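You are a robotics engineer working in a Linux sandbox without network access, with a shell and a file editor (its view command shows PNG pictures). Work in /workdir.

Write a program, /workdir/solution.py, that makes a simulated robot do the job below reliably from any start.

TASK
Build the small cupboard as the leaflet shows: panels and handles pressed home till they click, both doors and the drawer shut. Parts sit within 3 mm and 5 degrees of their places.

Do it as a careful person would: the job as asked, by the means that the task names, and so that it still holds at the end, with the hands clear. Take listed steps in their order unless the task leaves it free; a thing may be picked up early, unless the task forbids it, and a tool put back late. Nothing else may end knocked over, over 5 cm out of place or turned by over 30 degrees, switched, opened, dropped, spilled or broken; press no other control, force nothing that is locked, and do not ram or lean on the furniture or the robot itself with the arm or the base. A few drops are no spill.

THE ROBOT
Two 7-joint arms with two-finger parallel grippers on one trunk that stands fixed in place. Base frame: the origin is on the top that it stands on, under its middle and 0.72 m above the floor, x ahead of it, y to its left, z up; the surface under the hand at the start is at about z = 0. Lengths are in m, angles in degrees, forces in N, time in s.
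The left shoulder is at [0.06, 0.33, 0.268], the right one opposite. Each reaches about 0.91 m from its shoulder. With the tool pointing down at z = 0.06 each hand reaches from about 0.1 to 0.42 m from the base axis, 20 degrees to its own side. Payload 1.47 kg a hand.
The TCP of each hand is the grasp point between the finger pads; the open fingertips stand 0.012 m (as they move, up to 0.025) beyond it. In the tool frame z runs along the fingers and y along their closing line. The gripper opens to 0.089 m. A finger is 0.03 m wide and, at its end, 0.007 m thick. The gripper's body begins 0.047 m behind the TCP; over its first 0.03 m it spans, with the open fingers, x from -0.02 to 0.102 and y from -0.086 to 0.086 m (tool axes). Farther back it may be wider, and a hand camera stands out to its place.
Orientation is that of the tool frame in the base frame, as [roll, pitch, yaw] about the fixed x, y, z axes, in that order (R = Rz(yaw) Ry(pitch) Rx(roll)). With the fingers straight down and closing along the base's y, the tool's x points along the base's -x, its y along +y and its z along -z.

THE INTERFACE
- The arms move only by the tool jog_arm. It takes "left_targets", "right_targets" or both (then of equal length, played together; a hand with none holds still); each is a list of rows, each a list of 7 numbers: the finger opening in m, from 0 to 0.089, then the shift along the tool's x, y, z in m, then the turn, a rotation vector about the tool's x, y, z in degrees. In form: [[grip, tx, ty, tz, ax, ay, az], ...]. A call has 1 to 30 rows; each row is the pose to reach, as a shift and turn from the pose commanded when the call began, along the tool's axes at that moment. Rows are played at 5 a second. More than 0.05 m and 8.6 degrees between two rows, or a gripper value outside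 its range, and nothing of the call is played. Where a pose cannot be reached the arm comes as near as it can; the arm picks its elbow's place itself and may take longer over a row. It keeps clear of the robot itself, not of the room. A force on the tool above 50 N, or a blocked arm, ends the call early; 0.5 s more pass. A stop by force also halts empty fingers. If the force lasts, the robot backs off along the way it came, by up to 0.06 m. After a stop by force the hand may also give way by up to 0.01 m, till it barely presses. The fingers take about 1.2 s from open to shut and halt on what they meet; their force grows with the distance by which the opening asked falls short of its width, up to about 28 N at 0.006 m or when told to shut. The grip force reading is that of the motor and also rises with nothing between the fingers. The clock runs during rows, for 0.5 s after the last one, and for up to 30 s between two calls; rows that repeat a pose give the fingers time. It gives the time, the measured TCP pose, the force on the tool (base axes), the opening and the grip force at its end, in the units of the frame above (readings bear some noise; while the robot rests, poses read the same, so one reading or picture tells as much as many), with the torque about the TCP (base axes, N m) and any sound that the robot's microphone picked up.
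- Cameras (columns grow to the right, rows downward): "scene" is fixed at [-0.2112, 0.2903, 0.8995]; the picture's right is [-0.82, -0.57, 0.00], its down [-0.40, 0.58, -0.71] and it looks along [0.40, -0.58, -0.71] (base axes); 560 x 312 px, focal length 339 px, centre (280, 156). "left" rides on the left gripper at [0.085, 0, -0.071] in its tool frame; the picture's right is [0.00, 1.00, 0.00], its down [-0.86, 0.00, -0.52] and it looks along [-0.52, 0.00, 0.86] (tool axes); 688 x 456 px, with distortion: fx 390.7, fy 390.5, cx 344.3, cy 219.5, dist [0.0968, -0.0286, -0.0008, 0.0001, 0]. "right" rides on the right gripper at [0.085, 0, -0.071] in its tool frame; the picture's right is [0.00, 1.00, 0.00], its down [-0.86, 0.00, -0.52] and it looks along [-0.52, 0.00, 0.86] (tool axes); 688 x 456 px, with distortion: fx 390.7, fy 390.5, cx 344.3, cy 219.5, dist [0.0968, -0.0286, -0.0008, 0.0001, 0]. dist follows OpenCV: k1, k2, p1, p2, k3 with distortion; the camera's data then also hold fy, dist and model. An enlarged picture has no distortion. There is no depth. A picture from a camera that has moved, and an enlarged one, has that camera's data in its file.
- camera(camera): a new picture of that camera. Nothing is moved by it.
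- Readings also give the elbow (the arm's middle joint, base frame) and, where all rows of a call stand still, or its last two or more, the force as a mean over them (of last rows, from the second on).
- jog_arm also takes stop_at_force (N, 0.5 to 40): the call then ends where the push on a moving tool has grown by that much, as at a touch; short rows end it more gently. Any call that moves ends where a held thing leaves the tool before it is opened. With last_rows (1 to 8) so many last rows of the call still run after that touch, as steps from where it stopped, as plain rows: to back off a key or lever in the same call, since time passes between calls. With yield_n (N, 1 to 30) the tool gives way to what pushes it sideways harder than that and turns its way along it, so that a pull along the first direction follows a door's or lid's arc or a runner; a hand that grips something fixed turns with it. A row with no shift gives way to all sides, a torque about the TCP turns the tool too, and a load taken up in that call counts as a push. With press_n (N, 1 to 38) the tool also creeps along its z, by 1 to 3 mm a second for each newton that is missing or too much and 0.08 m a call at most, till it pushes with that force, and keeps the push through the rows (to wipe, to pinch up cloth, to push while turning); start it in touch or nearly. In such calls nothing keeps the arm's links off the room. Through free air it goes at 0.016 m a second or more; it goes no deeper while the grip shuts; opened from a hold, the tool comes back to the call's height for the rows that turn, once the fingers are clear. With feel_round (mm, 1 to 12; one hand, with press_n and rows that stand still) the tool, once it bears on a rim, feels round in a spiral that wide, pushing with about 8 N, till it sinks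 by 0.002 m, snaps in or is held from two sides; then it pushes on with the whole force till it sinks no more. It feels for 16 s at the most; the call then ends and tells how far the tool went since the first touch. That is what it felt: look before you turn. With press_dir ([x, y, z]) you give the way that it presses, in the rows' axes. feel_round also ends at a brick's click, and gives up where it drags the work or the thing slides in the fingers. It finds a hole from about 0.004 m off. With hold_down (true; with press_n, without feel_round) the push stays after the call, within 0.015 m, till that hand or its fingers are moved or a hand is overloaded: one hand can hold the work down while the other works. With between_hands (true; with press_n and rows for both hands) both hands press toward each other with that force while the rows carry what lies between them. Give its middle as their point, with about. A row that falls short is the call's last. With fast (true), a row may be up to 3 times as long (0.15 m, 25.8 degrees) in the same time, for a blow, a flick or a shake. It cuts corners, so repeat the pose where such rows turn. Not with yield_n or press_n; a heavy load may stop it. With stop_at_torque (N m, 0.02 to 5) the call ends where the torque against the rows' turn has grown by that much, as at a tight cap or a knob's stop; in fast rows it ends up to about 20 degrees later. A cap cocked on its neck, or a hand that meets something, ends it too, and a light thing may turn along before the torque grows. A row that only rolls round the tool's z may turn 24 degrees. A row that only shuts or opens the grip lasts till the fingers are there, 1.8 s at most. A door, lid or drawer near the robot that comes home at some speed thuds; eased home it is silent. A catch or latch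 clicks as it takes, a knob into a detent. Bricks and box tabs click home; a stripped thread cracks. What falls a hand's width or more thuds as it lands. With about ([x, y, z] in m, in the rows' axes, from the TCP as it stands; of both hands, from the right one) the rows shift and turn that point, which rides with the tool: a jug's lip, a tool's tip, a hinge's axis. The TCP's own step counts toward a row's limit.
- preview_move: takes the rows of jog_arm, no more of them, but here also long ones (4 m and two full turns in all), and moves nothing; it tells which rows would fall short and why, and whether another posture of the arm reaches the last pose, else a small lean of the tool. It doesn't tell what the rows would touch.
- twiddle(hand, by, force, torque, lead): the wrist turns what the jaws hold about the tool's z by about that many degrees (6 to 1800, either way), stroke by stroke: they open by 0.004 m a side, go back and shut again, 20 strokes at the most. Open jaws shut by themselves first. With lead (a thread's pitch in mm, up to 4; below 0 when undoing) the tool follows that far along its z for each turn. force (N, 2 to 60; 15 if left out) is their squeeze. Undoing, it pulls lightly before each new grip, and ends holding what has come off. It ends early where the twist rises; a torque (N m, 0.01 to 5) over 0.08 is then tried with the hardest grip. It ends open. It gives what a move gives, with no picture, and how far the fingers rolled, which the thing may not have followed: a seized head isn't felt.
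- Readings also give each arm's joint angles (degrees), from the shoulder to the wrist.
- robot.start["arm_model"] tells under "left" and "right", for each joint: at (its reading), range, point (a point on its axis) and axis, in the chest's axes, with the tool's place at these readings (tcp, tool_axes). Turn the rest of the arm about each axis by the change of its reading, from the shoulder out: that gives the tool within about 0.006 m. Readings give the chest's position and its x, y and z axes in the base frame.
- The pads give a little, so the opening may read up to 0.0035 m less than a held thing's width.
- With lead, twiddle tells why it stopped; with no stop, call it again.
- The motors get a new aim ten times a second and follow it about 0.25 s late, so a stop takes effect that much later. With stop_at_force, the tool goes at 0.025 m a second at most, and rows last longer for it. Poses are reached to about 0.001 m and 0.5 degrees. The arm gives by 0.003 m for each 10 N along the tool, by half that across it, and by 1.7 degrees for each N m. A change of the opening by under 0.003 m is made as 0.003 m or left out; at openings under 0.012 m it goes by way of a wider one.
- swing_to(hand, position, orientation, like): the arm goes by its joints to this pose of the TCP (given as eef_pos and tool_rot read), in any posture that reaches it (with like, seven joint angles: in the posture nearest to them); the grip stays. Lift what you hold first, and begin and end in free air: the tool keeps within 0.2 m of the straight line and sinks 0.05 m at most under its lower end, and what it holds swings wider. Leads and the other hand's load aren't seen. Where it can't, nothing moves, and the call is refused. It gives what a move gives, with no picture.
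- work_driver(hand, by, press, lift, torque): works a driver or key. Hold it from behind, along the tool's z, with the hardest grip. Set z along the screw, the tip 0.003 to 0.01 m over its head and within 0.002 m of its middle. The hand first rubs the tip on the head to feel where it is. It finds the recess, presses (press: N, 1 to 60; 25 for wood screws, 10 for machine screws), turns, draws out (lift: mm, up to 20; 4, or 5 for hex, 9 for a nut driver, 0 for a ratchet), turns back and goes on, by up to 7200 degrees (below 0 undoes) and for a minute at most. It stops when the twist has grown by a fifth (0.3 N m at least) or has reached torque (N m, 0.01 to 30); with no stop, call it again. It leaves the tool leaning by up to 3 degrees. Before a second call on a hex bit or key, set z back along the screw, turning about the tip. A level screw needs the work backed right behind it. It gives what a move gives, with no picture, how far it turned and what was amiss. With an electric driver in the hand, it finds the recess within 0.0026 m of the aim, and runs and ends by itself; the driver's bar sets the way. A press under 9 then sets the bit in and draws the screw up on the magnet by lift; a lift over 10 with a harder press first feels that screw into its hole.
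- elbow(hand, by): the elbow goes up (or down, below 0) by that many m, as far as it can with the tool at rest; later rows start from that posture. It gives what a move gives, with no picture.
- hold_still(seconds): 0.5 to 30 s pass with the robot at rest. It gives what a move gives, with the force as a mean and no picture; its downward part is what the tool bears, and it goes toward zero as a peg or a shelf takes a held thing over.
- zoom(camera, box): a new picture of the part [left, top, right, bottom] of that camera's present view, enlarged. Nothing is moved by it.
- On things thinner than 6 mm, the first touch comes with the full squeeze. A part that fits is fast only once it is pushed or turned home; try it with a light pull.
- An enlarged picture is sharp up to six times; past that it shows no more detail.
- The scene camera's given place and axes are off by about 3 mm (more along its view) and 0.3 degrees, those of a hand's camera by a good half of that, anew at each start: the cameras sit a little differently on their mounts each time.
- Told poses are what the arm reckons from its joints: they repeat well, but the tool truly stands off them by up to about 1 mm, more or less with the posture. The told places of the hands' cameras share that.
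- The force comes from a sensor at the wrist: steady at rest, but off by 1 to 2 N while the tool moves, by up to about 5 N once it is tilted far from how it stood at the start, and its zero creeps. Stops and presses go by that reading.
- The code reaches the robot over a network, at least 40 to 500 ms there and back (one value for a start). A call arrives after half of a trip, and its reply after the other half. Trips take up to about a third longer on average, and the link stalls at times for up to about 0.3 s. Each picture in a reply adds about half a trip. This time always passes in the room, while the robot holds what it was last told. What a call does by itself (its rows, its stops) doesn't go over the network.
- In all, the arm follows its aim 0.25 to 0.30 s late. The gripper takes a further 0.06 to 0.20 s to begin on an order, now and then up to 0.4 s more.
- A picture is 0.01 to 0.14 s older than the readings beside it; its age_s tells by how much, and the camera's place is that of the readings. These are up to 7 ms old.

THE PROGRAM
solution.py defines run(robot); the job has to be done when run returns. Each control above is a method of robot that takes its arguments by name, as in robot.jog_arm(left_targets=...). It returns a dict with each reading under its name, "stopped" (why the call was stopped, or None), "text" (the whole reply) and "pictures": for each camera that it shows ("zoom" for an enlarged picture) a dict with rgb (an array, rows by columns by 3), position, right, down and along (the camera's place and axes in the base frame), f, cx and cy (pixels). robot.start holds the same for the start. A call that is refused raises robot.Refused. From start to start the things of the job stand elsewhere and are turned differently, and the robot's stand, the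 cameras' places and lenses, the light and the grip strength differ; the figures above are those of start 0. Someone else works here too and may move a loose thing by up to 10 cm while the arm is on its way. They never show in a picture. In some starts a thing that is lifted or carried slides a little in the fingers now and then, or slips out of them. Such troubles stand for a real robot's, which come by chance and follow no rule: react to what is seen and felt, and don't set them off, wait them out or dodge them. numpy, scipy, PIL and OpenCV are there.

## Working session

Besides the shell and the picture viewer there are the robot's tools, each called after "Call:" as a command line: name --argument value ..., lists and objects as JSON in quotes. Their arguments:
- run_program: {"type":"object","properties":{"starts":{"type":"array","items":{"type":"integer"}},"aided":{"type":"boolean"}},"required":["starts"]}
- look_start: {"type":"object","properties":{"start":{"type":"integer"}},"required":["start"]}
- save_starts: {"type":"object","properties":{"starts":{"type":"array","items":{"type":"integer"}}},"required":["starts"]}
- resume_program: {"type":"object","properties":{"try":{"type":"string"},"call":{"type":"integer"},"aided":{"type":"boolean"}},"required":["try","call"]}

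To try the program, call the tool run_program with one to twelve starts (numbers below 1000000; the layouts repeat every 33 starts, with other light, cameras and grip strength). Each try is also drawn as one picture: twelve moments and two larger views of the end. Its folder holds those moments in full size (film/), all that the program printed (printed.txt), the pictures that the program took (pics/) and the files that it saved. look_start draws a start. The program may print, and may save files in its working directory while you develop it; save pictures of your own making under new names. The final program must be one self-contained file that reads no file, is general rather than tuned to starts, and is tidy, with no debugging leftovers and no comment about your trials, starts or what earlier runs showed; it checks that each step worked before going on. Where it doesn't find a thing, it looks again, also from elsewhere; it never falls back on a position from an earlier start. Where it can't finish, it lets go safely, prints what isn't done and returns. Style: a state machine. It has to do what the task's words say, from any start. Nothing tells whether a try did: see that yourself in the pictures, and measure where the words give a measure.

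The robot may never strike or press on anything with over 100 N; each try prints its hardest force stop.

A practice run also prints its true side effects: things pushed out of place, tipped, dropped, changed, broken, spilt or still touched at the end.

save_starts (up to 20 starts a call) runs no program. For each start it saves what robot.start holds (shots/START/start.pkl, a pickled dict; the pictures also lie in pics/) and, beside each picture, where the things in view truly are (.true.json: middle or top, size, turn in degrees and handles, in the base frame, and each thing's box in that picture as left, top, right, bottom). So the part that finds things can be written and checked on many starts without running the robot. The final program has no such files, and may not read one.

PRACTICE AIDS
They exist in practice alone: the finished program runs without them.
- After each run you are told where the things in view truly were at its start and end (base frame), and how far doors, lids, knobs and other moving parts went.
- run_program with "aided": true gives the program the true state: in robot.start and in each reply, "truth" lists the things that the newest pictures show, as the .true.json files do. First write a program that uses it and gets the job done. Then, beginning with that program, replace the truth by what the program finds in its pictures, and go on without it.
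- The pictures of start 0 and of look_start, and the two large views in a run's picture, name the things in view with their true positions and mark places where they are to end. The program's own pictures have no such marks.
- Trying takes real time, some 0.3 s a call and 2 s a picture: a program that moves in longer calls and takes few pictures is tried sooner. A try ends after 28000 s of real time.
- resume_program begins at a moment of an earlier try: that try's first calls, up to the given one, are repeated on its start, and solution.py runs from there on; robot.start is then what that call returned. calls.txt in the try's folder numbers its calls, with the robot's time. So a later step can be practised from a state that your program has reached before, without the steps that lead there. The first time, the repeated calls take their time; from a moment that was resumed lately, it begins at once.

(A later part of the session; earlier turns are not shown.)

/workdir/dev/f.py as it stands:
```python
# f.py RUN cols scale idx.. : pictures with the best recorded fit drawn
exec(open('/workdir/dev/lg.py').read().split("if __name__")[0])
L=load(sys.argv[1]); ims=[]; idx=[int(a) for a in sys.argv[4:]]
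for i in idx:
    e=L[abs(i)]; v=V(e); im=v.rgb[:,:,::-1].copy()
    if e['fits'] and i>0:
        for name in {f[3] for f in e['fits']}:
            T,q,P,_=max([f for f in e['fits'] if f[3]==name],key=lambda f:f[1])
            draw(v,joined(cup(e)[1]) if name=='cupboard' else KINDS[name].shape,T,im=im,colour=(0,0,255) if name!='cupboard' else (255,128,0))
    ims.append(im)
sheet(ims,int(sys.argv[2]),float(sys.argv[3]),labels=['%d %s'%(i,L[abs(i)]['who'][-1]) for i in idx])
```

```bash
cd /workdir && for s in 117 103 106; do grep -v '^   #' runs/027_start$s/out.txt | cut -c1-170 | grep -m3 -E "rack|Trouble"; done; grep -v '^   #' runs/027_start109/out.txt | cut -c1-180 | grep -v PLAN | tail -n +8
```

```text
  v4 cand 0.55 rack 248,37,-120 | 0.28 rack 248,45,60
Trouble: not found: plinth.
Trouble: not found: plinth.
  v4 cand 0.81 rack 305,439,-68 | 0.47 rack 304,432,110
Trouble: not found: shelf.
Trouble: not found: shelf.
  v4 cand 0.56 rack 360,320,-95 | 0.47 rack 368,328,85
Trouble: not found: plinth, shelf.
Trouble: not found: plinth, shelf.
  v7 cand 0.96 shelf 241,-425,27 | 0.58 shelf 244,-429,-155
  v11 calibrate [ 0.9 -3.5  0. ] [0.  0.  0.1] q0.94 [ 0.5 -2.1 -2.5  0.5 -0.9 -1.1]
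  v15 calibrate [-0.6  1.9  0. ] [0. 0. 0.] q0.98 [-0.2  0.8 -4.1 -1.9 -2.9 -1.7]
  v16 l observe insert [-8.  -1.4  0. ] [ 0.   0.  -0.9] q0.89 err [-1.3  0.1] 0.1 
  v17 l observe tall back [ 0.1 -0.1  0. ] [ 0.2 -0.   0.1] q0.97 err [-1.3  0.6] 0.2 
      h1.4 (0, 0)
The tall back is in.
  v18 l observe cupboard [-0.9  0.6  0. ] [0.  0.  0.1] q0.91 err [-0.2 -0.3] 0.2 
   truth: cup [ 0.1 -0.3] 0.2 | tall back [-0.8 51.4 72. ] y-180 t0
  v19 l observe cupboard [0.5 0.5 0. ] [0.  0.  0.1] q1.00 err [0.3 0.2] 0.3 
  v20 l observe cupboard [ 0. -0.  0.] [0. 0. 0.] q0.92 err [0.3 0.7] 0.2 
  v21 l observe tall side [ 0. -0.  0.] [ 0. -0.  0.] q0.89 err [-0.9  0.6] 0.1 
      h1.2 (0, 0)
The tall side is in.
  v22 l observe cupboard [ 1.5 -1.1  0. ] [0.  0.  0.6] q0.86 err [1.2 0.3] -0.2 
   truth: cup [0.4 1.1] -0.2 | tall side [-81.4   0.   72. ] y179 t0
  v23 l observe tall side [ 0.8 -0.4  0. ] [-0.   0.  -0.1] q0.86 err [-0.   0.4] 0.1 
      h1.2 (0, 0)
The tall side is in.
  v24 l observe cupboard [-0. -0.  0.] [ 0.  0. -0.] q0.83 err [ 0.4 -0.3] -0.2 
   truth: cup [0.4 0.1] -0.2 | tall side [82.  -0.8 72. ] y-180 t0 | tall side [-82.8   0.2  72. ] y179 t0
  v25 l observe left door [-0.1 -0.6  0. ] [-0.1  0.   0. ] q0.84 err [-1.3 -0.4] 0.2 
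      h-0.0 (0, 0)
The left door is in.
  v26 l observe cupboard [ 0.8 -0.1  0. ] [0.  0.  0.5] q0.86 err [ 1.1 -0.3] 0.2 
  v26 check left door [ 0. -0. -0.] [ 0.  0. -0.] q0.86
   truth: cup [1.  0.7] 0.2 | left pink [-42.5 -53.3  71. ] y0 t0
  v27 l observe right door [ 0. -0.  0.] [ 0. -0.  0.] q0.87 err [-1.3 -0.1] 0.1 
      h8.0 (0, 0)
  v28 look_across right door [ 1.9 -0.3 -0.9] [ 0.  -0.1 -0. ] q0.97
  v29 l observe cupboard [ 0. -0.  0.] [ 0.  0. -0.] q0.82 err [ 1.1 -0.3] 0.2 
      h7.0 (0, 0)
      h4.9 (0, 1.3)
      h-1.2 (0, 1.3)
The right door is in.
  v30 l observe cupboard [0.8 0.  0. ] [0.  0.  0.1] q0.81 err [ 0.5 -0.1] -0.6 
  v30 check left door [ 0. -0. -0.] [ 0.  0. -0.] q0.73
  v30 check right door [ 0.2 -0.  -0.2] [ 0.   0.  -0.2] q0.89
   truth: cup [0.4 0.3] -0.6 | left pink [-43.4 -52.5  71. ] y-1 t0 | right pin [ 42.4 -53.2  71. ] y-1 t0
  v31 r observe cupboard [ 0.7 -1.3  0. ] [0.  0.  0.1] q0.80 err [ 1.2 -1.5] -0.5 
  v32 r observe door handle [0.4 1.7 0. ] [ 0.   0.  -2.3] q0.99 err [1.5 1.8] -0.3 
The door handle is in.
  v33 r observe cupboard [-0.3 -0.   0. ] [ 0.   0.  -0.3] q0.85 err [ 1.  -1.5] -0.7 
  v33 check left door [ 0. -0. -0.] [ 0.  0. -0.] q0.75
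  v33 check right door [0. 0. 0.] [ 0.  0. -0.] q0.85
   truth: cup [ 1.8 -0.1] -0.7 | door hand [-26.7 -60.2 112. ] y-1 t0
  v34 r observe door handle [0.1 2.9 0. ] [0.  0.  0.2] q0.99 err [-0.1  1.8] 0.2 
The door handle is in.
  v35 r observe cupboard [0. 0. 0.] [0. 0. 0.] q0.85 err [ 1.  -1.5] -0.7 
  v35 check left door [-0. -0. -0.] [ 0.  0. -0.] q0.75
  v35 check right door [ 0. -0. -0.] [0. 0. 0.] q0.79
   truth: cup [ 1.8 -0.1] -0.7 | door hand [ 25.5 -60.6 112. ] y-1 t0 | door hand [-26.7 -60.2 112. ] y-1 t0
  v36 r observe shelf [ 0.7 -4.4  0. ] [0. 0. 0.] q0.85 err [ 1.1 -2.2] -0.0 
      h5.6 (0, 0)
      h1.9 (0, 0)
The shelf is in.
  v37 r observe cupboard [ 0. -0.  0.] [0. 0. 0.] q0.88 err [ 0.2 -2.1] 0.3 
   truth: cup [ 1.8 -1.1] 0.3 | shelf [  0.  -0. 137.] y0 t0
  v38 r observe insert [0.4 1.4 0. ] [0.  0.  0.1] q0.89 err [-0.9  1.5] 0.2 
  v39 r observe low back [0. 0. 0.] [-0.  0. -0.] q0.99 err [-0.6  2.2] 0.2 
      h6.6 (0, 0)
  v40 look_across low back [-0. -0. -0.] [0. 0. 0.] q0.88
  v41 r observe cupboard [ 0. -0.  0.] [ 0.  0. -0.] q0.87 err [ 0.2 -2.1] 0.3 
      h8.0 (0, 0)
      h8.1 (0, 1.3)
      h1.3 (0, -1.3)
The low back is in.
  v42 r observe cupboard [0.6 0.7 0. ] [ 0.   0.  -0.2] q0.86 err [ 1.4 -2.1] 0.1 
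   truth: cup [ 2.5 -0.2] 0.1 | low back  [  0.1  51.4 171. ] y-180 t0
  v43 r observe low side [-0.5  0.8  0. ] [ 0.1 -0.  -0.1] q0.89 err [-1.1  1.4] 0.1 
      h4.3 (0, 0)
      h0.0 (0, 0)
The low side is in.
  v44 r observe cupboard [ 0. -0.  0.] [0. 0. 0.] q0.84 err [ 0.8 -1.3] 0.1 
   truth: cup [ 1.5 -0.2] 0.1 | low side  [-82.2  -0.6 171. ] y0 t0
  v45 r observe low side [-0.4  0.8  0. ] [-0.1  0.  -0. ] q1.00 err [-1.   1.5] 0.2 
      h5.3 (0, 0)
      h0.5 (0, 0)
The low side is in.
  v46 r observe cupboard [ 0.7 -0.4  0. ] [ 0.   0.  -0.4] q0.83 err [ 1.5 -1.8] -0.3 
   truth: cup [2.3 0.1] -0.3 | low side  [ 82.2   0.6 171. ] y0 t0 | low side  [-81.4   0.  171. ] y0 t0
  v47 r observe top [ 0.6 -2.6  0. ] [0. 0. 0.] q1.00 err [ 0.2 -2. ] -0.5 
      h7.1 (0, 0)
      h6.5 (0, 1.3)
      h7.0 (0, -1.3)
      h6.9 (1.8, 0)
      h7.7 (-1.8, 0)
Trouble: the top does not go into its seat.
  v48 r observe cupboard [-0.  0.  0.] [0. 0. 0.] q0.79 err [ 0.7 -2.4] -0.3 
  v49 r observe top [ 0.2 -1.5  0. ] [ 0.  0. -0.] q1.00 err [ 0.  -2.7] 0.5 
      h7.2 (0, 0)
      h4.5 (0, 1.3)
      h3.7 (0, 1.3)
      h0.4 (0, 1.3)
The top is in.
  v50 r observe cupboard [1.2 0.2 0. ] [ 0.   0.  -0.3] q0.85 err [ 1.1 -2.8] -0.6 
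   truth: cup [ 2.9 -0.8] -0.6 | top [  0.   0. 214.] y-1 t0
  v51 r observe carrying handle [ 0.8 -0.3  2. ] [ 0.  -3.8 -0.5] q0.91 err [-1.3 -0. ] -0.2 tilt 98/97 
  v52 r observe carrying handle [ 2.8 -0.5  0. ] [ 0.   0.  -0.3] q0.94 err [ 1.4 -2. ] 0.1 
      h7.1 (0, 0)
      h1.1 (0, 1.3)
The carrying handle is in.
  v53 r observe cupboard [ 0. -0.  0.] [0. 0. 0.] q0.82 err [ 1.1 -2.8] -0.6 
   truth: cup [ 2.9 -0.8] -0.6 | carrying  [  0.   0. 243.] y179 t0
  v54 r observe drawer [-2.6  2.9  0. ] [ 0.   0.  -4.5] q0.97 err [-0.6  1.1] -0.5 
The drawer is in.
  v55 r observe cupboard [0.5 0.3 0. ] [0.  0.  0.3] q0.62 err [ 1.6 -2.5] -0.4 NOT SEEN
  v56 r observe cupboard [0.  0.1 0. ] [0.  0.  0.2] q0.63 err [ 1.1 -2.7] -0.4 
  v56 check left door [-3.9 17.   0. ] [ 0.   0.  27.1] q0.29
  v56 check right door [ 0.3 -1.5  0. ] [0. 0. 2.] q0.20
  v56 check drawer [ 0.8 -5.9 -0. ] [ 0.  0. -0.] q0.98
Trouble: the drawer stands ajar.
The drawer is in.
  v57 r observe cupboard [0.4 0.5 0. ] [ 0.  0. -0.] q0.63 err [ 1.5 -2.2] -0.4 
  v57 check left door [-0.4 -1.2  0. ] [ 0.   0.  -1.5] q0.58
  v57 check right door [ 3.9 16.6  0. ] [  0.    0.  -26.5] q0.46
  v57 check drawer [ 1.1  0.8 -0. ] [ 0.  0. -0.] q0.94
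   truth: cup [ 2.7 -0.2] -0.4 | left pink [-43.7 -56.7  71. ] y-6 t0 | right pin [ 43.3 -57.5  71. ] y6 t0 | drawer [  1.4 -15.2 170. ] y0 t0
The cupboard is built.
END calls 617 clock 1098 real 1870 cpu 103 views 58
```

```bash
cd /workdir && grep -v '^   #' runs/027_start117/out.txt | cut -c1-170 | sed -n 5,12p;  grep -v '^   #' runs/027_start103/out.txt | cut -c1-170 | sed -n 5,11p; awk '/PLAN drawer/{f=1} f' runs/027_start109/out.txt | grep '^   #' | cut -c1-120 | awk 'NR<=3 || NR%2==0'; python dev/f.py 027_start109 3 0.7 55 56 57
```

```text
  v4 cand 0.95 board 259,-297,84 | 0.91 board 374,-521,45 | 0.91 board 374,-521,-135 | 0.82 board 260,-294,-95 | 0.81 board 154,-488,0
  v5 cand 0.75 top 259,-297,-96 | 0.60 top 251,-301,84 | 0.59 plinth 261,-294,-95 | 0.45 plinth 261,-294,85 | 0.39 shelf 261,-294,-95
  v6 cand 0.37 shelf 374,-521,-135 | 0.37 shelf 374,-521,45 | 0.27 plinth 377,-524,-135 | 0.27 plinth 377,-524,45
  v7 cand 0.96 shelf 156,-491,-179 | 0.81 shelf 156,-491,1 | 0.61 plinth 156,-491,1 | 0.61 plinth 156,-491,-179
  v8 cand 0.28 plinth 559,702,-80 | 0.28 plinth 559,702,100
Trouble: not found: plinth.
  v13 cand 0.89 board 374,-521,45 | 0.89 board 374,-521,-135 | 0.65 board 336,388,-91 | 0.65 board 336,388,89 | 0.63 board 555,700,90
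  v14 cand 0.39 plinth 372,-519,45 | 0.29 plinth 376,-524,-135
  v4 cand 0.90 board 242,127,90 | 0.90 board 242,127,-90 | 0.82 board 222,-110,-80 | 0.82 board 222,-110,100 | 0.79 board 406,-104,-85
  v5 cand 0.98 plinth 242,126,-90 | 0.77 plinth 242,126,90 | 0.76 top 243,126,-90 | 0.65 shelf 242,126,-90 | 0.65 shelf 242,126,90
  v6 cand 0.72 top 223,-110,-81 | 0.52 shelf 224,-107,-80 | 0.49 top 223,-110,99 | 0.46 shelf 224,-107,100
  v7 cand 0.30 shelf 414,-102,-85 | 0.29 shelf 414,-102,95
  v8 cand 0.31 shelf 317,809,2 | 0.24 shelf 317,809,-178
Trouble: not found: shelf.
  v13 cand 0.79 board 406,-104,-85 | 0.79 board 406,-104,95 | 0.67 board 222,-110,-80 | 0.67 board 222,-110,100 | 0.58 board 306,774,-0
   #538 r slide_drawer z202.6 F[-0.1 -2.  -1.2] w8.1  
   #539 r slide_drawer z203.2 F[-0.3 -1.4 -1.1] w8.1   T [20. -9. -2.] [ 401.8 -233.4]
   #540 r slide_drawer z202.9 F[-0.3 -1.3 -0.7] w8.1   T [19. -8. -3.] [ 400.1 -231.8]
   #541 r slide_drawer z203.3 F[-0.3 -1.4 -0.7] w8.1   T [21. -8. -2.] [ 399.8 -231.1]
   #543 r slide_drawer z202.8 F[-0.1 -1.2 -0.8] w8.1   T [18. -5. -3.] [ 396.8 -230. ]
   #545 r slide_drawer z203.1 F[-0.3 -1.5 -0.8] w8.1   T [22. -8. -3.] [ 394.7 -227.4]
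   #547 r slide_drawer z202.7 F[-0.3 -1.5 -0.8] w8.1   T [22. -8. -3.] [ 392.5 -225.2]
   #549 r slide_drawer z202.6 F[-0.3 -1.8 -1. ] w8.1   T [27. -8. -2.] [ 389.9 -224.4]
   #551 r slide_drawer z202.6 F[ 0.  -1.6 -0.8] w8.1   T [23. -4. -3.] [ 387.6 -221.9]
   #553 r slide_drawer z202.7 F[-0.4 -1.5 -1. ] w8.1   T [21. -9. -3.] [ 385.8 -220.7]
   #555 r slide_drawer z202.5 F[-0.2 -1.8 -0.8] w8.1   T [25. -7. -3.] [ 383.7 -218.5]
   #557 r slide_drawer z202.8 F[ 0.1 -3.4 -0.5] w8.1   T [ 16. -10.  -3.] [ 380.6 -216.8]
   #559 r slide_drawer z203.3 F[-0.4 -2.  -0.8] w8.1   T [ 30. -10.  -3.] [ 375.8 -213.3]
   #561 r slide_drawer z203.2 F[-0.3 -1.5 -1. ] w8.1   T [22. -9. -2.] [ 368.7 -207.6]
   #563 r slide_drawer z203.1 F[-0.4 -1.9 -0.9] w8.1   T [26. -9. -2.] [ 361.5 -202. ]
   #565 r slide_drawer z202.8 F[-0.3 -1.6 -1.2] w8.1   T [19. -3.  0.] [ 354.6 -196.4]
   #567 r slide_drawer z202.8 F[-0.1 -1.6 -1.3] w8.1   T [23. -4. -3.] [ 347.3 -191.3]
   #575 r shut z193.1 F[ 0.1 -1.7  0.1] w0.0   T [28.  0. -7.] [ 377.1 -213.3]
   #577 r shut z192.7 F[-0.4 -2.1 -0.1] w0.0   T [31. -7. -9.] [ 367.9 -206.2]
   #579 r shut z192.1 F[-0.1 -1.8  0.2] w0.0   T [28. -2. -7.] [ 359.2 -200.1]
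   #581 r shut z192.1 F[ 0.  -1.7 -0.5] w0.0   T [27. -2. -7.] [ 350.9 -192.6]
   #583 r shut z192.4 F[-0.2 -1.8 -0.1] w0.0   T [27. -4. -7.] [ 345.4 -188.6]
   #585 r shut z192.4 F[ 0.3 -1.6  0. ] w0.0   T [25. -1. -7.] [ 342.3 -186.8]
   #587 r shut z192.3 F[ 0.1 -2.  -0.2] w0.0   T [27. -6. -7.] [ 340.4 -184.5]
   #601 r shut z191.7 F[-0.1 -1.9 -0.1] w0.0   T [30. -3. -2.] [ 356.8 -196.5]
   #603 r shut z191.5 F[-0.2 -1.7  0.3] w0.0   T [27. -4. -3.] [ 349.4 -190.9]
   #605 r shut z192.0 F[ 0.2 -1.5 -0.1] w0.0   T [23. -2. -3.] [ 346.7 -189.9]
   #607 r shut z191.8 F[ 0.5 -1.3 -0.3] w0.0   T [19.  3. -3.] [ 344.4 -187.3]
   #609 r shut z191.7 F[ 1.3 -3.7 -0.1] w0.0   T [18. -4. -1.] [ 343.4 -186.6]
```

View /workdir/dev/m.png

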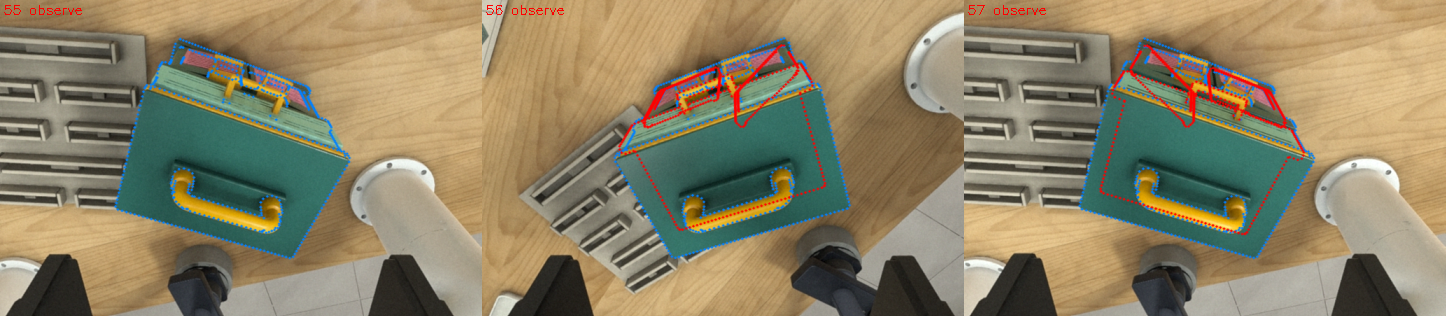

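```bash
cd /workdir; ls; wc -l src/*.py dev/hooks.py
```

```text
dev
old
pics
runs
shots
solution.py
src
src_ctx3
start0
   119 src/01_head.py
   176 src/02_shapes.py
   260 src/03_arm.py
   154 src/04_parts.py
   397 src/05_vision.py
   189 src/06_world.py
   277 src/07_sight.py
   159 src/08_plan.py
   459 src/09_build.py
   167 dev/hooks.py
  2357 total
```

```bash
cd /workdir; cat src/01_head.py src/02_shapes.py src/04_parts.py
```

```text
"""Builds the small cupboard in the order of its leaflet, with two arms and their hand cameras."""
from collections import Counter
from contextlib import suppress
from dataclasses import dataclass, field, replace
from functools import cache
from itertools import product

import cv2
import numpy as np
from scipy.ndimage import uniform_filter1d
from scipy.optimize import least_squares
from scipy.spatial import ConvexHull
from scipy.spatial.transform import Rotation

MM = 1e-3
UP = np.array([0.0, 0.0, 1.0])


class Trouble(Exception):
    """A step did not work out."""
    weight = 1


class Impasse(Trouble):
    """A trouble that another try is unlikely to mend."""
    weight = 4


class Refusal(Trouble):
    """The robot does not make a move."""


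# ---------------------------------------------------------------- frames (4 x 4 matrices)

def frame(position=(0, 0, 0), rotation=None):
    T = np.eye(4)
    T[:3, 3] = position
    if rotation is not None:
        T[:3, :3] = rotation
    return T


def shift(x=0.0, y=0.0, z=0.0):
    return frame((x, y, z))


def mm(x=0.0, y=0.0, z=0.0):
    return shift(x * MM, y * MM, z * MM)


def turn(axis, degrees):
    """A turn about one axis; an array of angles gives an array of frames."""
    angle = np.radians(degrees)
    i, j = {"x": (1, 2), "y": (2, 0), "z": (0, 1)}[axis]
    T = np.zeros(np.shape(angle) + (4, 4)) + np.eye(4)
    T[..., i, i] = T[..., j, j] = np.cos(angle)
    T[..., j, i] = np.sin(angle)
    T[..., i, j] = -T[..., j, i]
    return T


def flat(x, y, yaw, z=0.0):
    return shift(x, y, z) @ turn("z", yaw)


def twist(v):
    """The frame of a shift and a rotation vector."""
    return frame(v[:3], cv2.Rodrigues(np.array(v[3:6], float))[0])


def inverse(T):
    return frame(-T[:3, :3].T @ T[:3, 3], T[:3, :3].T)


def apply(T, points):
    return np.asarray(points, float) @ T[:3, :3].T + T[:3, 3]


def rotation_vector(T):
    return Rotation.from_matrix(T[:3, :3]).as_rotvec()


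def yaw_of(T):
    return np.degrees(np.arctan2(T[1, 0], T[0, 0]))


def tilt_of(T):
    return np.degrees(np.arccos(np.clip(T[2, 2], -1, 1)))


def euler_angles(T):
    """Roll, pitch and yaw in degrees."""
    rest = turn("z", -yaw_of(T)) @ T
    return [*np.degrees(np.arctan2([-rest[1, 2], -rest[2, 0]], [rest[1, 1], rest[0, 0]])).tolist(), float(yaw_of(T))]


def gap(A, B):
    """Distance (m) and angle (degrees) between two frames."""
    cosine = (np.trace(A[:3, :3].T @ B[:3, :3]) - 1) / 2
    return np.linalg.norm(A[:3, 3] - B[:3, 3]), np.degrees(np.arccos(np.clip(cosine, -1, 1)))


def line(A, B, step=0.03):
    """Evenly spaced frames that lead from A to B, without A."""
    distance, angle = gap(A, B)
    count = int(max(1, np.ceil(distance / step), np.ceil(angle / 6)))
    spin = rotation_vector(inverse(A) @ B)
    return [frame(A[:3, 3] + share * (B[:3, 3] - A[:3, 3]), A[:3, :3] @ cv2.Rodrigues(share * spin)[0])
            for share in np.arange(1, count + 1) / count]


def wrap(degrees):
    return (degrees + 180) % 360 - 180


def unit(v):
    return v / np.maximum(np.linalg.norm(v, axis=-1, keepdims=True), 1e-12)


# ---------------------------------------------------------------- shapes (given in mm)

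COLOURS = ("teal", "yellow", "pink", "grey", "paper", "dark")


@dataclass
class Piece:
    """A box or flat rectangular hole between two corners, or a round rod between two ends."""
    form: str
    colour: str
    ends: np.ndarray
    radius: float

    def moved(self, T):
        """The piece in another frame, whose axes have to be parallel to its own."""
        ends = apply(T, self.ends)
        return replace(self, ends=ends if self.form == "rod" else np.sort(ends, 0))

    def solid(self):
        """Middle, three axes, three half sizes, a rounding and the colour's number, as one row."""
        a, b = self.ends
        if self.form == "rod":
            form = np.r_[axes_along(b - a).ravel(), max(np.linalg.norm(b - a) / 2 - self.radius, 0), 0, 0, self.radius]
        else:
            form = np.r_[np.eye(3).ravel(), (b - a) / 2, 0]
        return np.r_[(a + b) / 2, form, COLOURS.index(self.colour)]

    def spokes(self, count):
        """Directions all around a rod."""
        _, u, v = axes_along(self.ends[1] - self.ends[0])
        angles = np.arange(count)[:, None] * 2 * np.pi / count
        return np.cos(angles) * u + np.sin(angles) * v

    def corners(self):
        """Points whose hull is about the piece."""
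        if self.form == "rod":
            return (self.ends[:, None] + self.radius * self.spokes(12)).reshape(-1, 3)
        return corners_of(self.ends)

    def skin(self, pitch):
        """Points all over the faces, each with its normal and the area that it stands for."""
        a, b = self.ends
        if self.form == "rod":
            points = between(a, b, pitch)
            for point, spoke in product(points, self.spokes(6)):
                yield point + self.radius * spoke, spoke, self.radius * np.linalg.norm(b - a) / len(points)
            return
        lines = [between(p, q, pitch) for p, q in zip(a, b)]
        cell = (b - a) / [len(line) for line in lines]
        for k, side in product(range(3), (0, 1)) if self.form == "box" else [(2, 1)]:
            for point in product(*lines[:k], [self.ends[side, k]], *lines[k + 1:]):
                yield point, np.eye(3)[k] * (2 * side - 1), cell[k - 1] * cell[k - 2]

    def edges(self, pitch):
        """Points along the edges, each with its tangent, the normals of the faces that meet there, its
        rounding and its form."""
        if self.form == "rod":
            axis = unit(self.ends[1] - self.ends[0])
            for end, side in zip(self.ends, (-1, 1)):
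                for point in between(*self.ends, pitch):
                    yield point, axis * side, UP, UP, self.radius, "rod"
                for spoke in self.spokes(int(2 * np.pi * self.radius / pitch)):
                    yield end + self.radius * spoke, np.cross(axis, spoke), axis * side, spoke, 0.0, "box"
        elif self.form == "hole":
            ring = corners_of(self.ends)[[6, 2, 0, 4]]
            for a, b in zip(ring, np.roll(ring, -1, 0)):
                for point in between(a, b, pitch * 0.6):
                    yield point, unit(a - b), UP, UP, 0.0, "hole"
        else:
            inner, axes = self.ends + [[self.radius], [-self.radius]], np.eye(3)
            for k, i, j in product(range(3), (0, 1), (0, 1)):
                u, v = (k + 1) % 3, (k + 2) % 3
                a, b = inner.copy()
                a[u] = b[u] = inner[i, u]
                a[v] = b[v] = inner[j, v]
                for point in between(a, b, pitch):
                    yield point, axes[k], axes[u] * (2 * i - 1), axes[v] * (2 * j - 1), self.radius, "box"


def between(a, b, pitch):
    """The middles of the equal stretches from a to b."""
    return np.linspace(a, b, 2 * max(1, round(np.linalg.norm(b - a) / pitch)) + 1)[1::2]


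def axes_along(direction):
    return np.linalg.svd([direction])[2]


def box(x, y, z, colour="teal", bevel=0.8):
    """A box by its three ranges; a single number stands for a range around zero."""
    ranges = [sorted(r) if np.ndim(r) else (-r, r) for r in (x, y, z)]
    return Piece("box", colour, np.array(ranges, float).T * MM, bevel * MM)


def rod(a, b, radius, colour="teal"):
    return Piece("rod", colour, np.array([a, b], float) * MM, radius * MM)


def hole(x, y, z, half_x, half_y, colour="dark"):
    return Piece("hole", colour, np.array([[x - half_x, y - half_y, z], [x + half_x, y + half_y, z]]) * MM, 0.0)


def corners_of(bounds):
    return np.array([[bounds[i, 0], bounds[j, 1], bounds[k, 2]] for i, j, k in product((0, 1), repeat=3)])


def solids_of(*pieces):
    return np.array([p.solid() for p in pieces if p.form != "hole"])


class Shape:
    """A rigid set of pieces, with points on their edges and faces for matching it to pictures."""

    def __init__(self, *pieces, pitch=4.0):
        self.pieces = pieces
        self.solids = solids_of(*pieces)
        rows = [(*edge, p.colour) for p in pieces for edge in p.edges(pitch * MM)]
        (self.point, self.tangent, self.face_a, self.face_b,
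         self.radius, self.form, self.colour) = map(np.array, zip(*rows))
        skin = [np.array(column) for column in zip(*[(*s, p.colour) for p in pieces for s in p.skin(2 * pitch * MM)])]
        outside = distances(skin[0] + 0.2 * MM * skin[1], self.solids).min(1) > 0
        self.skin, self.normal, self.area, self.skin_colour = (column[outside] for column in skin)
        self.extent = np.vstack([p.corners() for p in pieces])
        self.bounds = np.array([self.extent.min(0), self.extent.max(0)])
        self.corners = corners_of(self.bounds)
        self.middle = self.bounds.mean(0)


# ---------------------------------------------------------------- distances between solids

def moved(solids, T):
    """The solids carried by a frame, or by each frame of an array."""
    T = np.reshape(T, (-1, 1, 4, 4))
    R = np.swapaxes(T[..., :3, :3], -1, -2)
    result = np.zeros((len(T), 1, 1)) + solids
    result[..., :3] = (solids[:, None, :3] @ R)[..., 0, :] + T[..., :3, 3]
    result[..., 3:12] = (solids[:, 3:12].reshape(-1, 3, 3) @ R).reshape(len(T), -1, 9)
    return result.reshape(-1, 17)


def grown(solids, margin):
    return solids + np.reshape(margin, (-1, 1)) * np.eye(17)[15]


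def lowest(solids):
    return np.min(solids[:, 2] - np.sum(np.abs(solids[:, 5:12:3]) * solids[:, 12:15], 1) - solids[:, 15])


def distances(points, solids):
    """How far each point is from each solid."""
    local = np.einsum("sij,psj->psi", solids[:, 3:12].reshape(-1, 3, 3), points[:, None] - solids[:, :3])
    return np.linalg.norm(np.maximum(np.abs(local) - solids[:, 12:15], 0), axis=2) - solids[:, 15]


def clearance(a, b, enough=0.04):
    """The smallest gap between two sets of solids, below zero where they overlap."""
    reach_a, reach_b = (np.linalg.norm(s[:, 12:15], axis=1) + s[:, 15] for s in (a, b))
    i, j = np.nonzero(np.linalg.norm(a[:, None, :3] - b[:, :3], axis=2) < reach_a[:, None] + reach_b + enough)
    if not len(i):
        return enough
    a, b = a[i], b[j]
    A, B = a[:, 3:12].reshape(-1, 3, 3), b[:, 3:12].reshape(-1, 3, 3)

    def closest(s, axes, p):
        local = np.einsum("kij,kj->ki", axes, p - s[:, :3])
        return s[:, :3] + np.einsum("kij,ki->kj", axes, np.clip(local, -s[:, 12:15], s[:, 12:15]))

    on_b = closest(b, B, closest(a, A, closest(b, B, a[:, :3])))
    crossed = np.cross(A[:, :, None], B[:, None]).reshape(-1, 9, 3)
    ways = unit(np.concatenate([A, B, crossed, (on_b - closest(a, A, on_b))[:, None]], 1) + 1e-9)
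    gaps = np.abs(ways @ (b - a)[:, :3, None])
    for s, axes in ((a, A), (b, B)):
        gaps -= np.abs(ways @ np.swapaxes(axes, 1, 2)) @ s[:, 12:15, None] + s[:, 15, None, None]
    return min(enough, gaps.max(1).min())


# ---------------------------------------------------------------- the parts

@dataclass
class Grasp:
    """Where the tool stands on a part, and the part's width between the fingers."""
    tool: np.ndarray
    width: float
    opening: float
    cost: float


def grasps(point, down, closing, width, bite, tilts=(0,), cost=0.0, room=24):
    """Grasps at a point of a part (mm). The fingers come along `down`, tilted about their closing
    line and `room` wider than the part, and their tips pass the point by `bite`."""
    upright = frame(np.array(point) * MM, np.array([np.cross(closing, down), closing, down]).T)
    width *= MM
    result = []
    for flip, tilt in product((0, 180), tilts):
        slope = np.tan(np.radians(tilt))
        aside = np.clip(bite * (1 / slope - slope) / 2, -8, 8) if tilt else 0
        corner = shift(15.5 * MM * np.sign(tilt), 0, -fingertips(width))
        tool = upright @ turn("z", flip) @ shift(-aside * MM, 0, bite * MM) @ turn("y", tilt) @ corner
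        result.append(Grasp(tool, width, min(width + room * MM, WIDE), cost + abs(tilt) / 25))
    return result


class Kind:
    """A kind of thing: its shape, its grasps, and the turns that leave it the same."""

    def __init__(self, name, shape, holds=(), twins=()):
        self.name, self.shape, self.twins = name, shape, [np.eye(4), *twins]
        self.grasps = [g for g in holds if clearance(moved(hand_solids(g.opening), g.tool), shape.solids) > 0]

    def rests(self, margin=0.15):
        """The ways in which it can lie on the table, with this margin against toppling."""
        solids = self.shape.solids
        centre = np.average(solids[:, :3], 0, np.prod(solids[:, 12:15] + solids[:, 15:16], 1))
        points, result = self.shape.extent, []
        for *normal, offset in ConvexHull(points).equations:
            rest = shift(z=-offset) @ frame(rotation=Rotation.align_vectors([-UP], [normal])[0].as_matrix())
            placed, middle = apply(rest, points), apply(rest, centre)
            sides = ConvexHull(placed[placed[:, 2] < 0.7 * MM, :2], qhull_options="QJ").equations
            steady = -np.max(sides @ [*middle[:2], 1]) > margin * middle[2]
            if steady and all(rest[2, :3] @ (other @ twin)[2, :3] < 0.985 for other in result for twin in self.twins):
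                result.append(rest)
        return result

    def laid(self, rest, point, yaw):
        """The pose in which it rests with its middle over a point."""
        return flat(*point[:2], yaw) @ frame(-apply(rest, self.shape.middle) * [1, 1, 0]) @ rest


X, Y, Z = np.eye(3)
BOTH = (-1, 1)
LEANS = (0, -25, 25, -45, 45)
HALF_TURN = [turn("z", 180)]


def slots(back, side):
    return ([hole(s * back, 52, 22, 8.3, 2.85) for s in BOTH]
            + [hole(s * 82, t * side, 22, 2.85, 8.3) for s in BOTH for t in BOTH])


def panel(name, half, height, tabs):
    shape = Shape(box(half, 5, (0, height)), box(15, 2.5, (height - 1, height + 8)),
                  *[box((s * tabs - 8, s * tabs + 8), 2.5, (-8, 1)) for s in BOTH])
    holds = grasps((0, 0, height), -Z, Y, 10, 34, LEANS[:3])
    holds += [g for s in BOTH for g in grasps((28 * s, 0, height), -Z, Y, 10, 30, LEANS, cost=0.8, room=16)]
    holds += [g for s in BOTH for g in grasps((0, 0, height + 17), s * Y, X, 30, 3.7, cost=3)]
    holds += [g for s, t in product(BOTH, BOTH) for g in grasps((tabs * t, 0, -17), s * Y, X, 16, 3.7, cost=5, room=14)]
    return Kind(name, shape, holds, HALF_TURN)


def door(name, s):
    """A door whose hinge is towards s times x."""
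    shape = Shape(box((-42 * s, 37 * s), 5, (0, 93.4)), box((-42 * s, -35.7 * s), 5, (92, 99.4)),
                  box((1.2 * s, 37 * s), 5, (92, 99.4)), rod((37 * s, 0, 0.5), (37 * s, 0, 99.4), 5),
                  rod((37 * s, 0, -7), (37 * s, 0, 106.5), 2.85),
                  box((-36.5 * s, 30.7 * s), (-5.3, -4), (7.3, 76.8), "pink", 0.2), pitch=3)
    holds = grasps((0, 0, 99.4), -Z, Y, 10, 36, LEANS[:3])
    holds += [g for t in BOTH for g in grasps((22 * t, 0, 99.4), -Z, Y, 10, 34, LEANS[3:], cost=0.8, room=16)]
    holds += [g for t in BOTH for z in (75, 25) for g in grasps((0, 0, z), t * Y, X, 84, 3.7, (0, -45, 45), cost=3)]
    return Kind(name, shape, holds)


def yellow(*arguments):
    return box(*arguments, "yellow", 0.5)


PLINTH = Kind("plinth", Shape(box(90, 60, (0, 22)), box(16, (-47.5, -43.5), (21, 27)), *slots(56, 28),
                              *[hole(s * 80, -53, 22, 3.3, 3.3) for s in BOTH]))
SHELF = Kind("shelf", Shape(box(90, 60, (0, 22)), box(6, (-33, 40), (21, 30)), *slots(36, 17)),
             grasps((0, 0, 26), -Z, X, 12, 3, LEANS[:3]))
TOP = Kind("top", Shape(box(90, 60, (0, 14)), box(50, 11, (13, 24)), yellow(86, (-60.7, -59), (4, 10)),
                        *[rod((s * 40, 0, 20), (s * 40, 0, 32), 3.8) for s in BOTH]),
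           grasps((0, 0, 19), -Z, Y, 22, 4, LEANS[:3]))
PLAIN_BOARD = Kind("board", Shape(box(90, 60, (0, 20))), (), HALF_TURN)
TALL_BACK = panel("tall back", 87, 100, 56)
TALL_SIDE = panel("tall side", 45.5, 100, 28)
LOW_BACK = panel("low back", 87, 55, 36)
LOW_SIDE = panel("low side", 45.5, 55, 17)
LEFT_DOOR, RIGHT_DOOR = door("left door", -1), door("right door", 1)
CLIP = Kind("door handle",
            Shape(yellow(18, 8.1, (13, 18)), *[yellow(18, (5.4 * s, 8.1 * s), (0, 14)) for s in BOTH],
                  yellow(15, (-23, -19), (0, 5.3)), *[yellow((11 * s, 15 * s), (-22, -7), (0, 5.3)) for s in BOTH],
                  pitch=2),
            grasps((0, 0, 12), -Z, Y, 16.2, 5, LEANS)
            + [g for down in (-Z, Z, -Y, Y) for g in grasps((0, 0, 9), down, X, 36, 6, LEANS, cost=1)]
            + [g for s in BOTH for g in grasps((-10 * s, 0, 13), s * X, Y, 16.2, 6, LEANS, cost=1)])
HANDLE = Kind("carrying handle",
              Shape(rod((-31, 0, 34.2), (31, 0, 34.2), 5.9, "yellow"),
                    *[rod((40 * s, 0, 0), (40 * s, 0, 13.3), 8.9, "yellow") for s in BOTH],
                    *[rod((40 * s, 0, 6), (40 * s, 0, 27), 5.9, "yellow") for s in BOTH],
                    *[rod((40 * s, 0, 27), (32 * s, 0, 34.5), 5.9, "yellow") for s in BOTH], pitch=2),
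              grasps((0, 0, 34.2), -Z, Y, 12, 9, LEANS[:3])
              + [g for s in BOTH for _, down, closing in [turn("x", 7.2 * s)[:3, :3].T]
                 for g in grasps((0, 0, 34.2), s * down, closing, 12, 4.8, LEANS[:3], room=16)],
              HALF_TURN)
DRAWER = Kind("drawer",
              Shape(box(87, (0, 8), (0, 54.3)), box(76, (7, 104.5), (0, 12), bevel=2),
                    box(75, (102, 104.5), (0, 52)), *[box((73.5 * s, 76 * s), (7, 103.5), (0, 52)) for s in BOTH],
                    yellow(25.5, (-19.5, -14), (25, 30.5)),
                    *[yellow((20 * s, 25.5 * s), (-18, 1), (25, 30.5)) for s in BOTH]),
              grasps((0, 4, 43), -Z, Y, 8, 10.5, LEANS[:3], room=16)
              + [g for down in (-Z, Z, Y) for g in grasps((0, -12, 28), down, X, 51, 6, (0, -45, 45), cost=3)])
LEAFLET = Kind("leaflet", Shape(box(210, (0, 3), (0, 282), "paper"), pitch=12))
LEAFLET_REST = turn("x", -20)

POCKETS = [(TALL_BACK, 0, 110), (TALL_SIDE, -62, 55), (TALL_SIDE, 62, 55), (LEFT_DOOR, -62, 0),
           (RIGHT_DOOR, 62, 0), (LOW_BACK, 0, -55), (LOW_SIDE, -62, -110), (LOW_SIDE, 62, -110)]
POCKETS = [(kind, mm(x, y, 16)) for kind, x, y in POCKETS]
RACKED = [kind for kind, _ in POCKETS]
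DOORS = (LEFT_DOOR, RIGHT_DOOR)
INSERT = Kind("insert", Shape(box(122.8, 128.6, (0, 8), "grey"), *[
    piece.moved(shift(*pocket[:2, 3])) for kind, pocket in POCKETS for half in [kind.shape.bounds[1, 0] / MM]
    for piece in (box(half + 6.5, 12, (7, 26.4), "grey"), hole(0, 0, 26.4, half + 1.3, 6.4, "grey"))], pitch=8))


def pockets_for(kind):
    """All the frames in the insert in which a part can stand. The long pockets have a pad where a low
    side has its tabs."""
    length = kind.shape.bounds[1, 0] - MM if kind in RACKED else np.inf
    return [pocket @ twin for own, pocket in POCKETS for twin in (np.eye(4), *HALF_TURN)
            if length < own.shape.bounds[1, 0] and not (kind is LOW_SIDE and own in (TALL_BACK, LOW_BACK))]


def joined(members, pitch=4.0):
    """One shape of several (kind, frame) pairs."""
    return Shape(*[piece.moved(T) for kind, T in members for piece in kind.shape.pieces], pitch=pitch)


FULL_RACK = Kind("rack", joined([(INSERT, np.eye(4))] + POCKETS, pitch=6))
```

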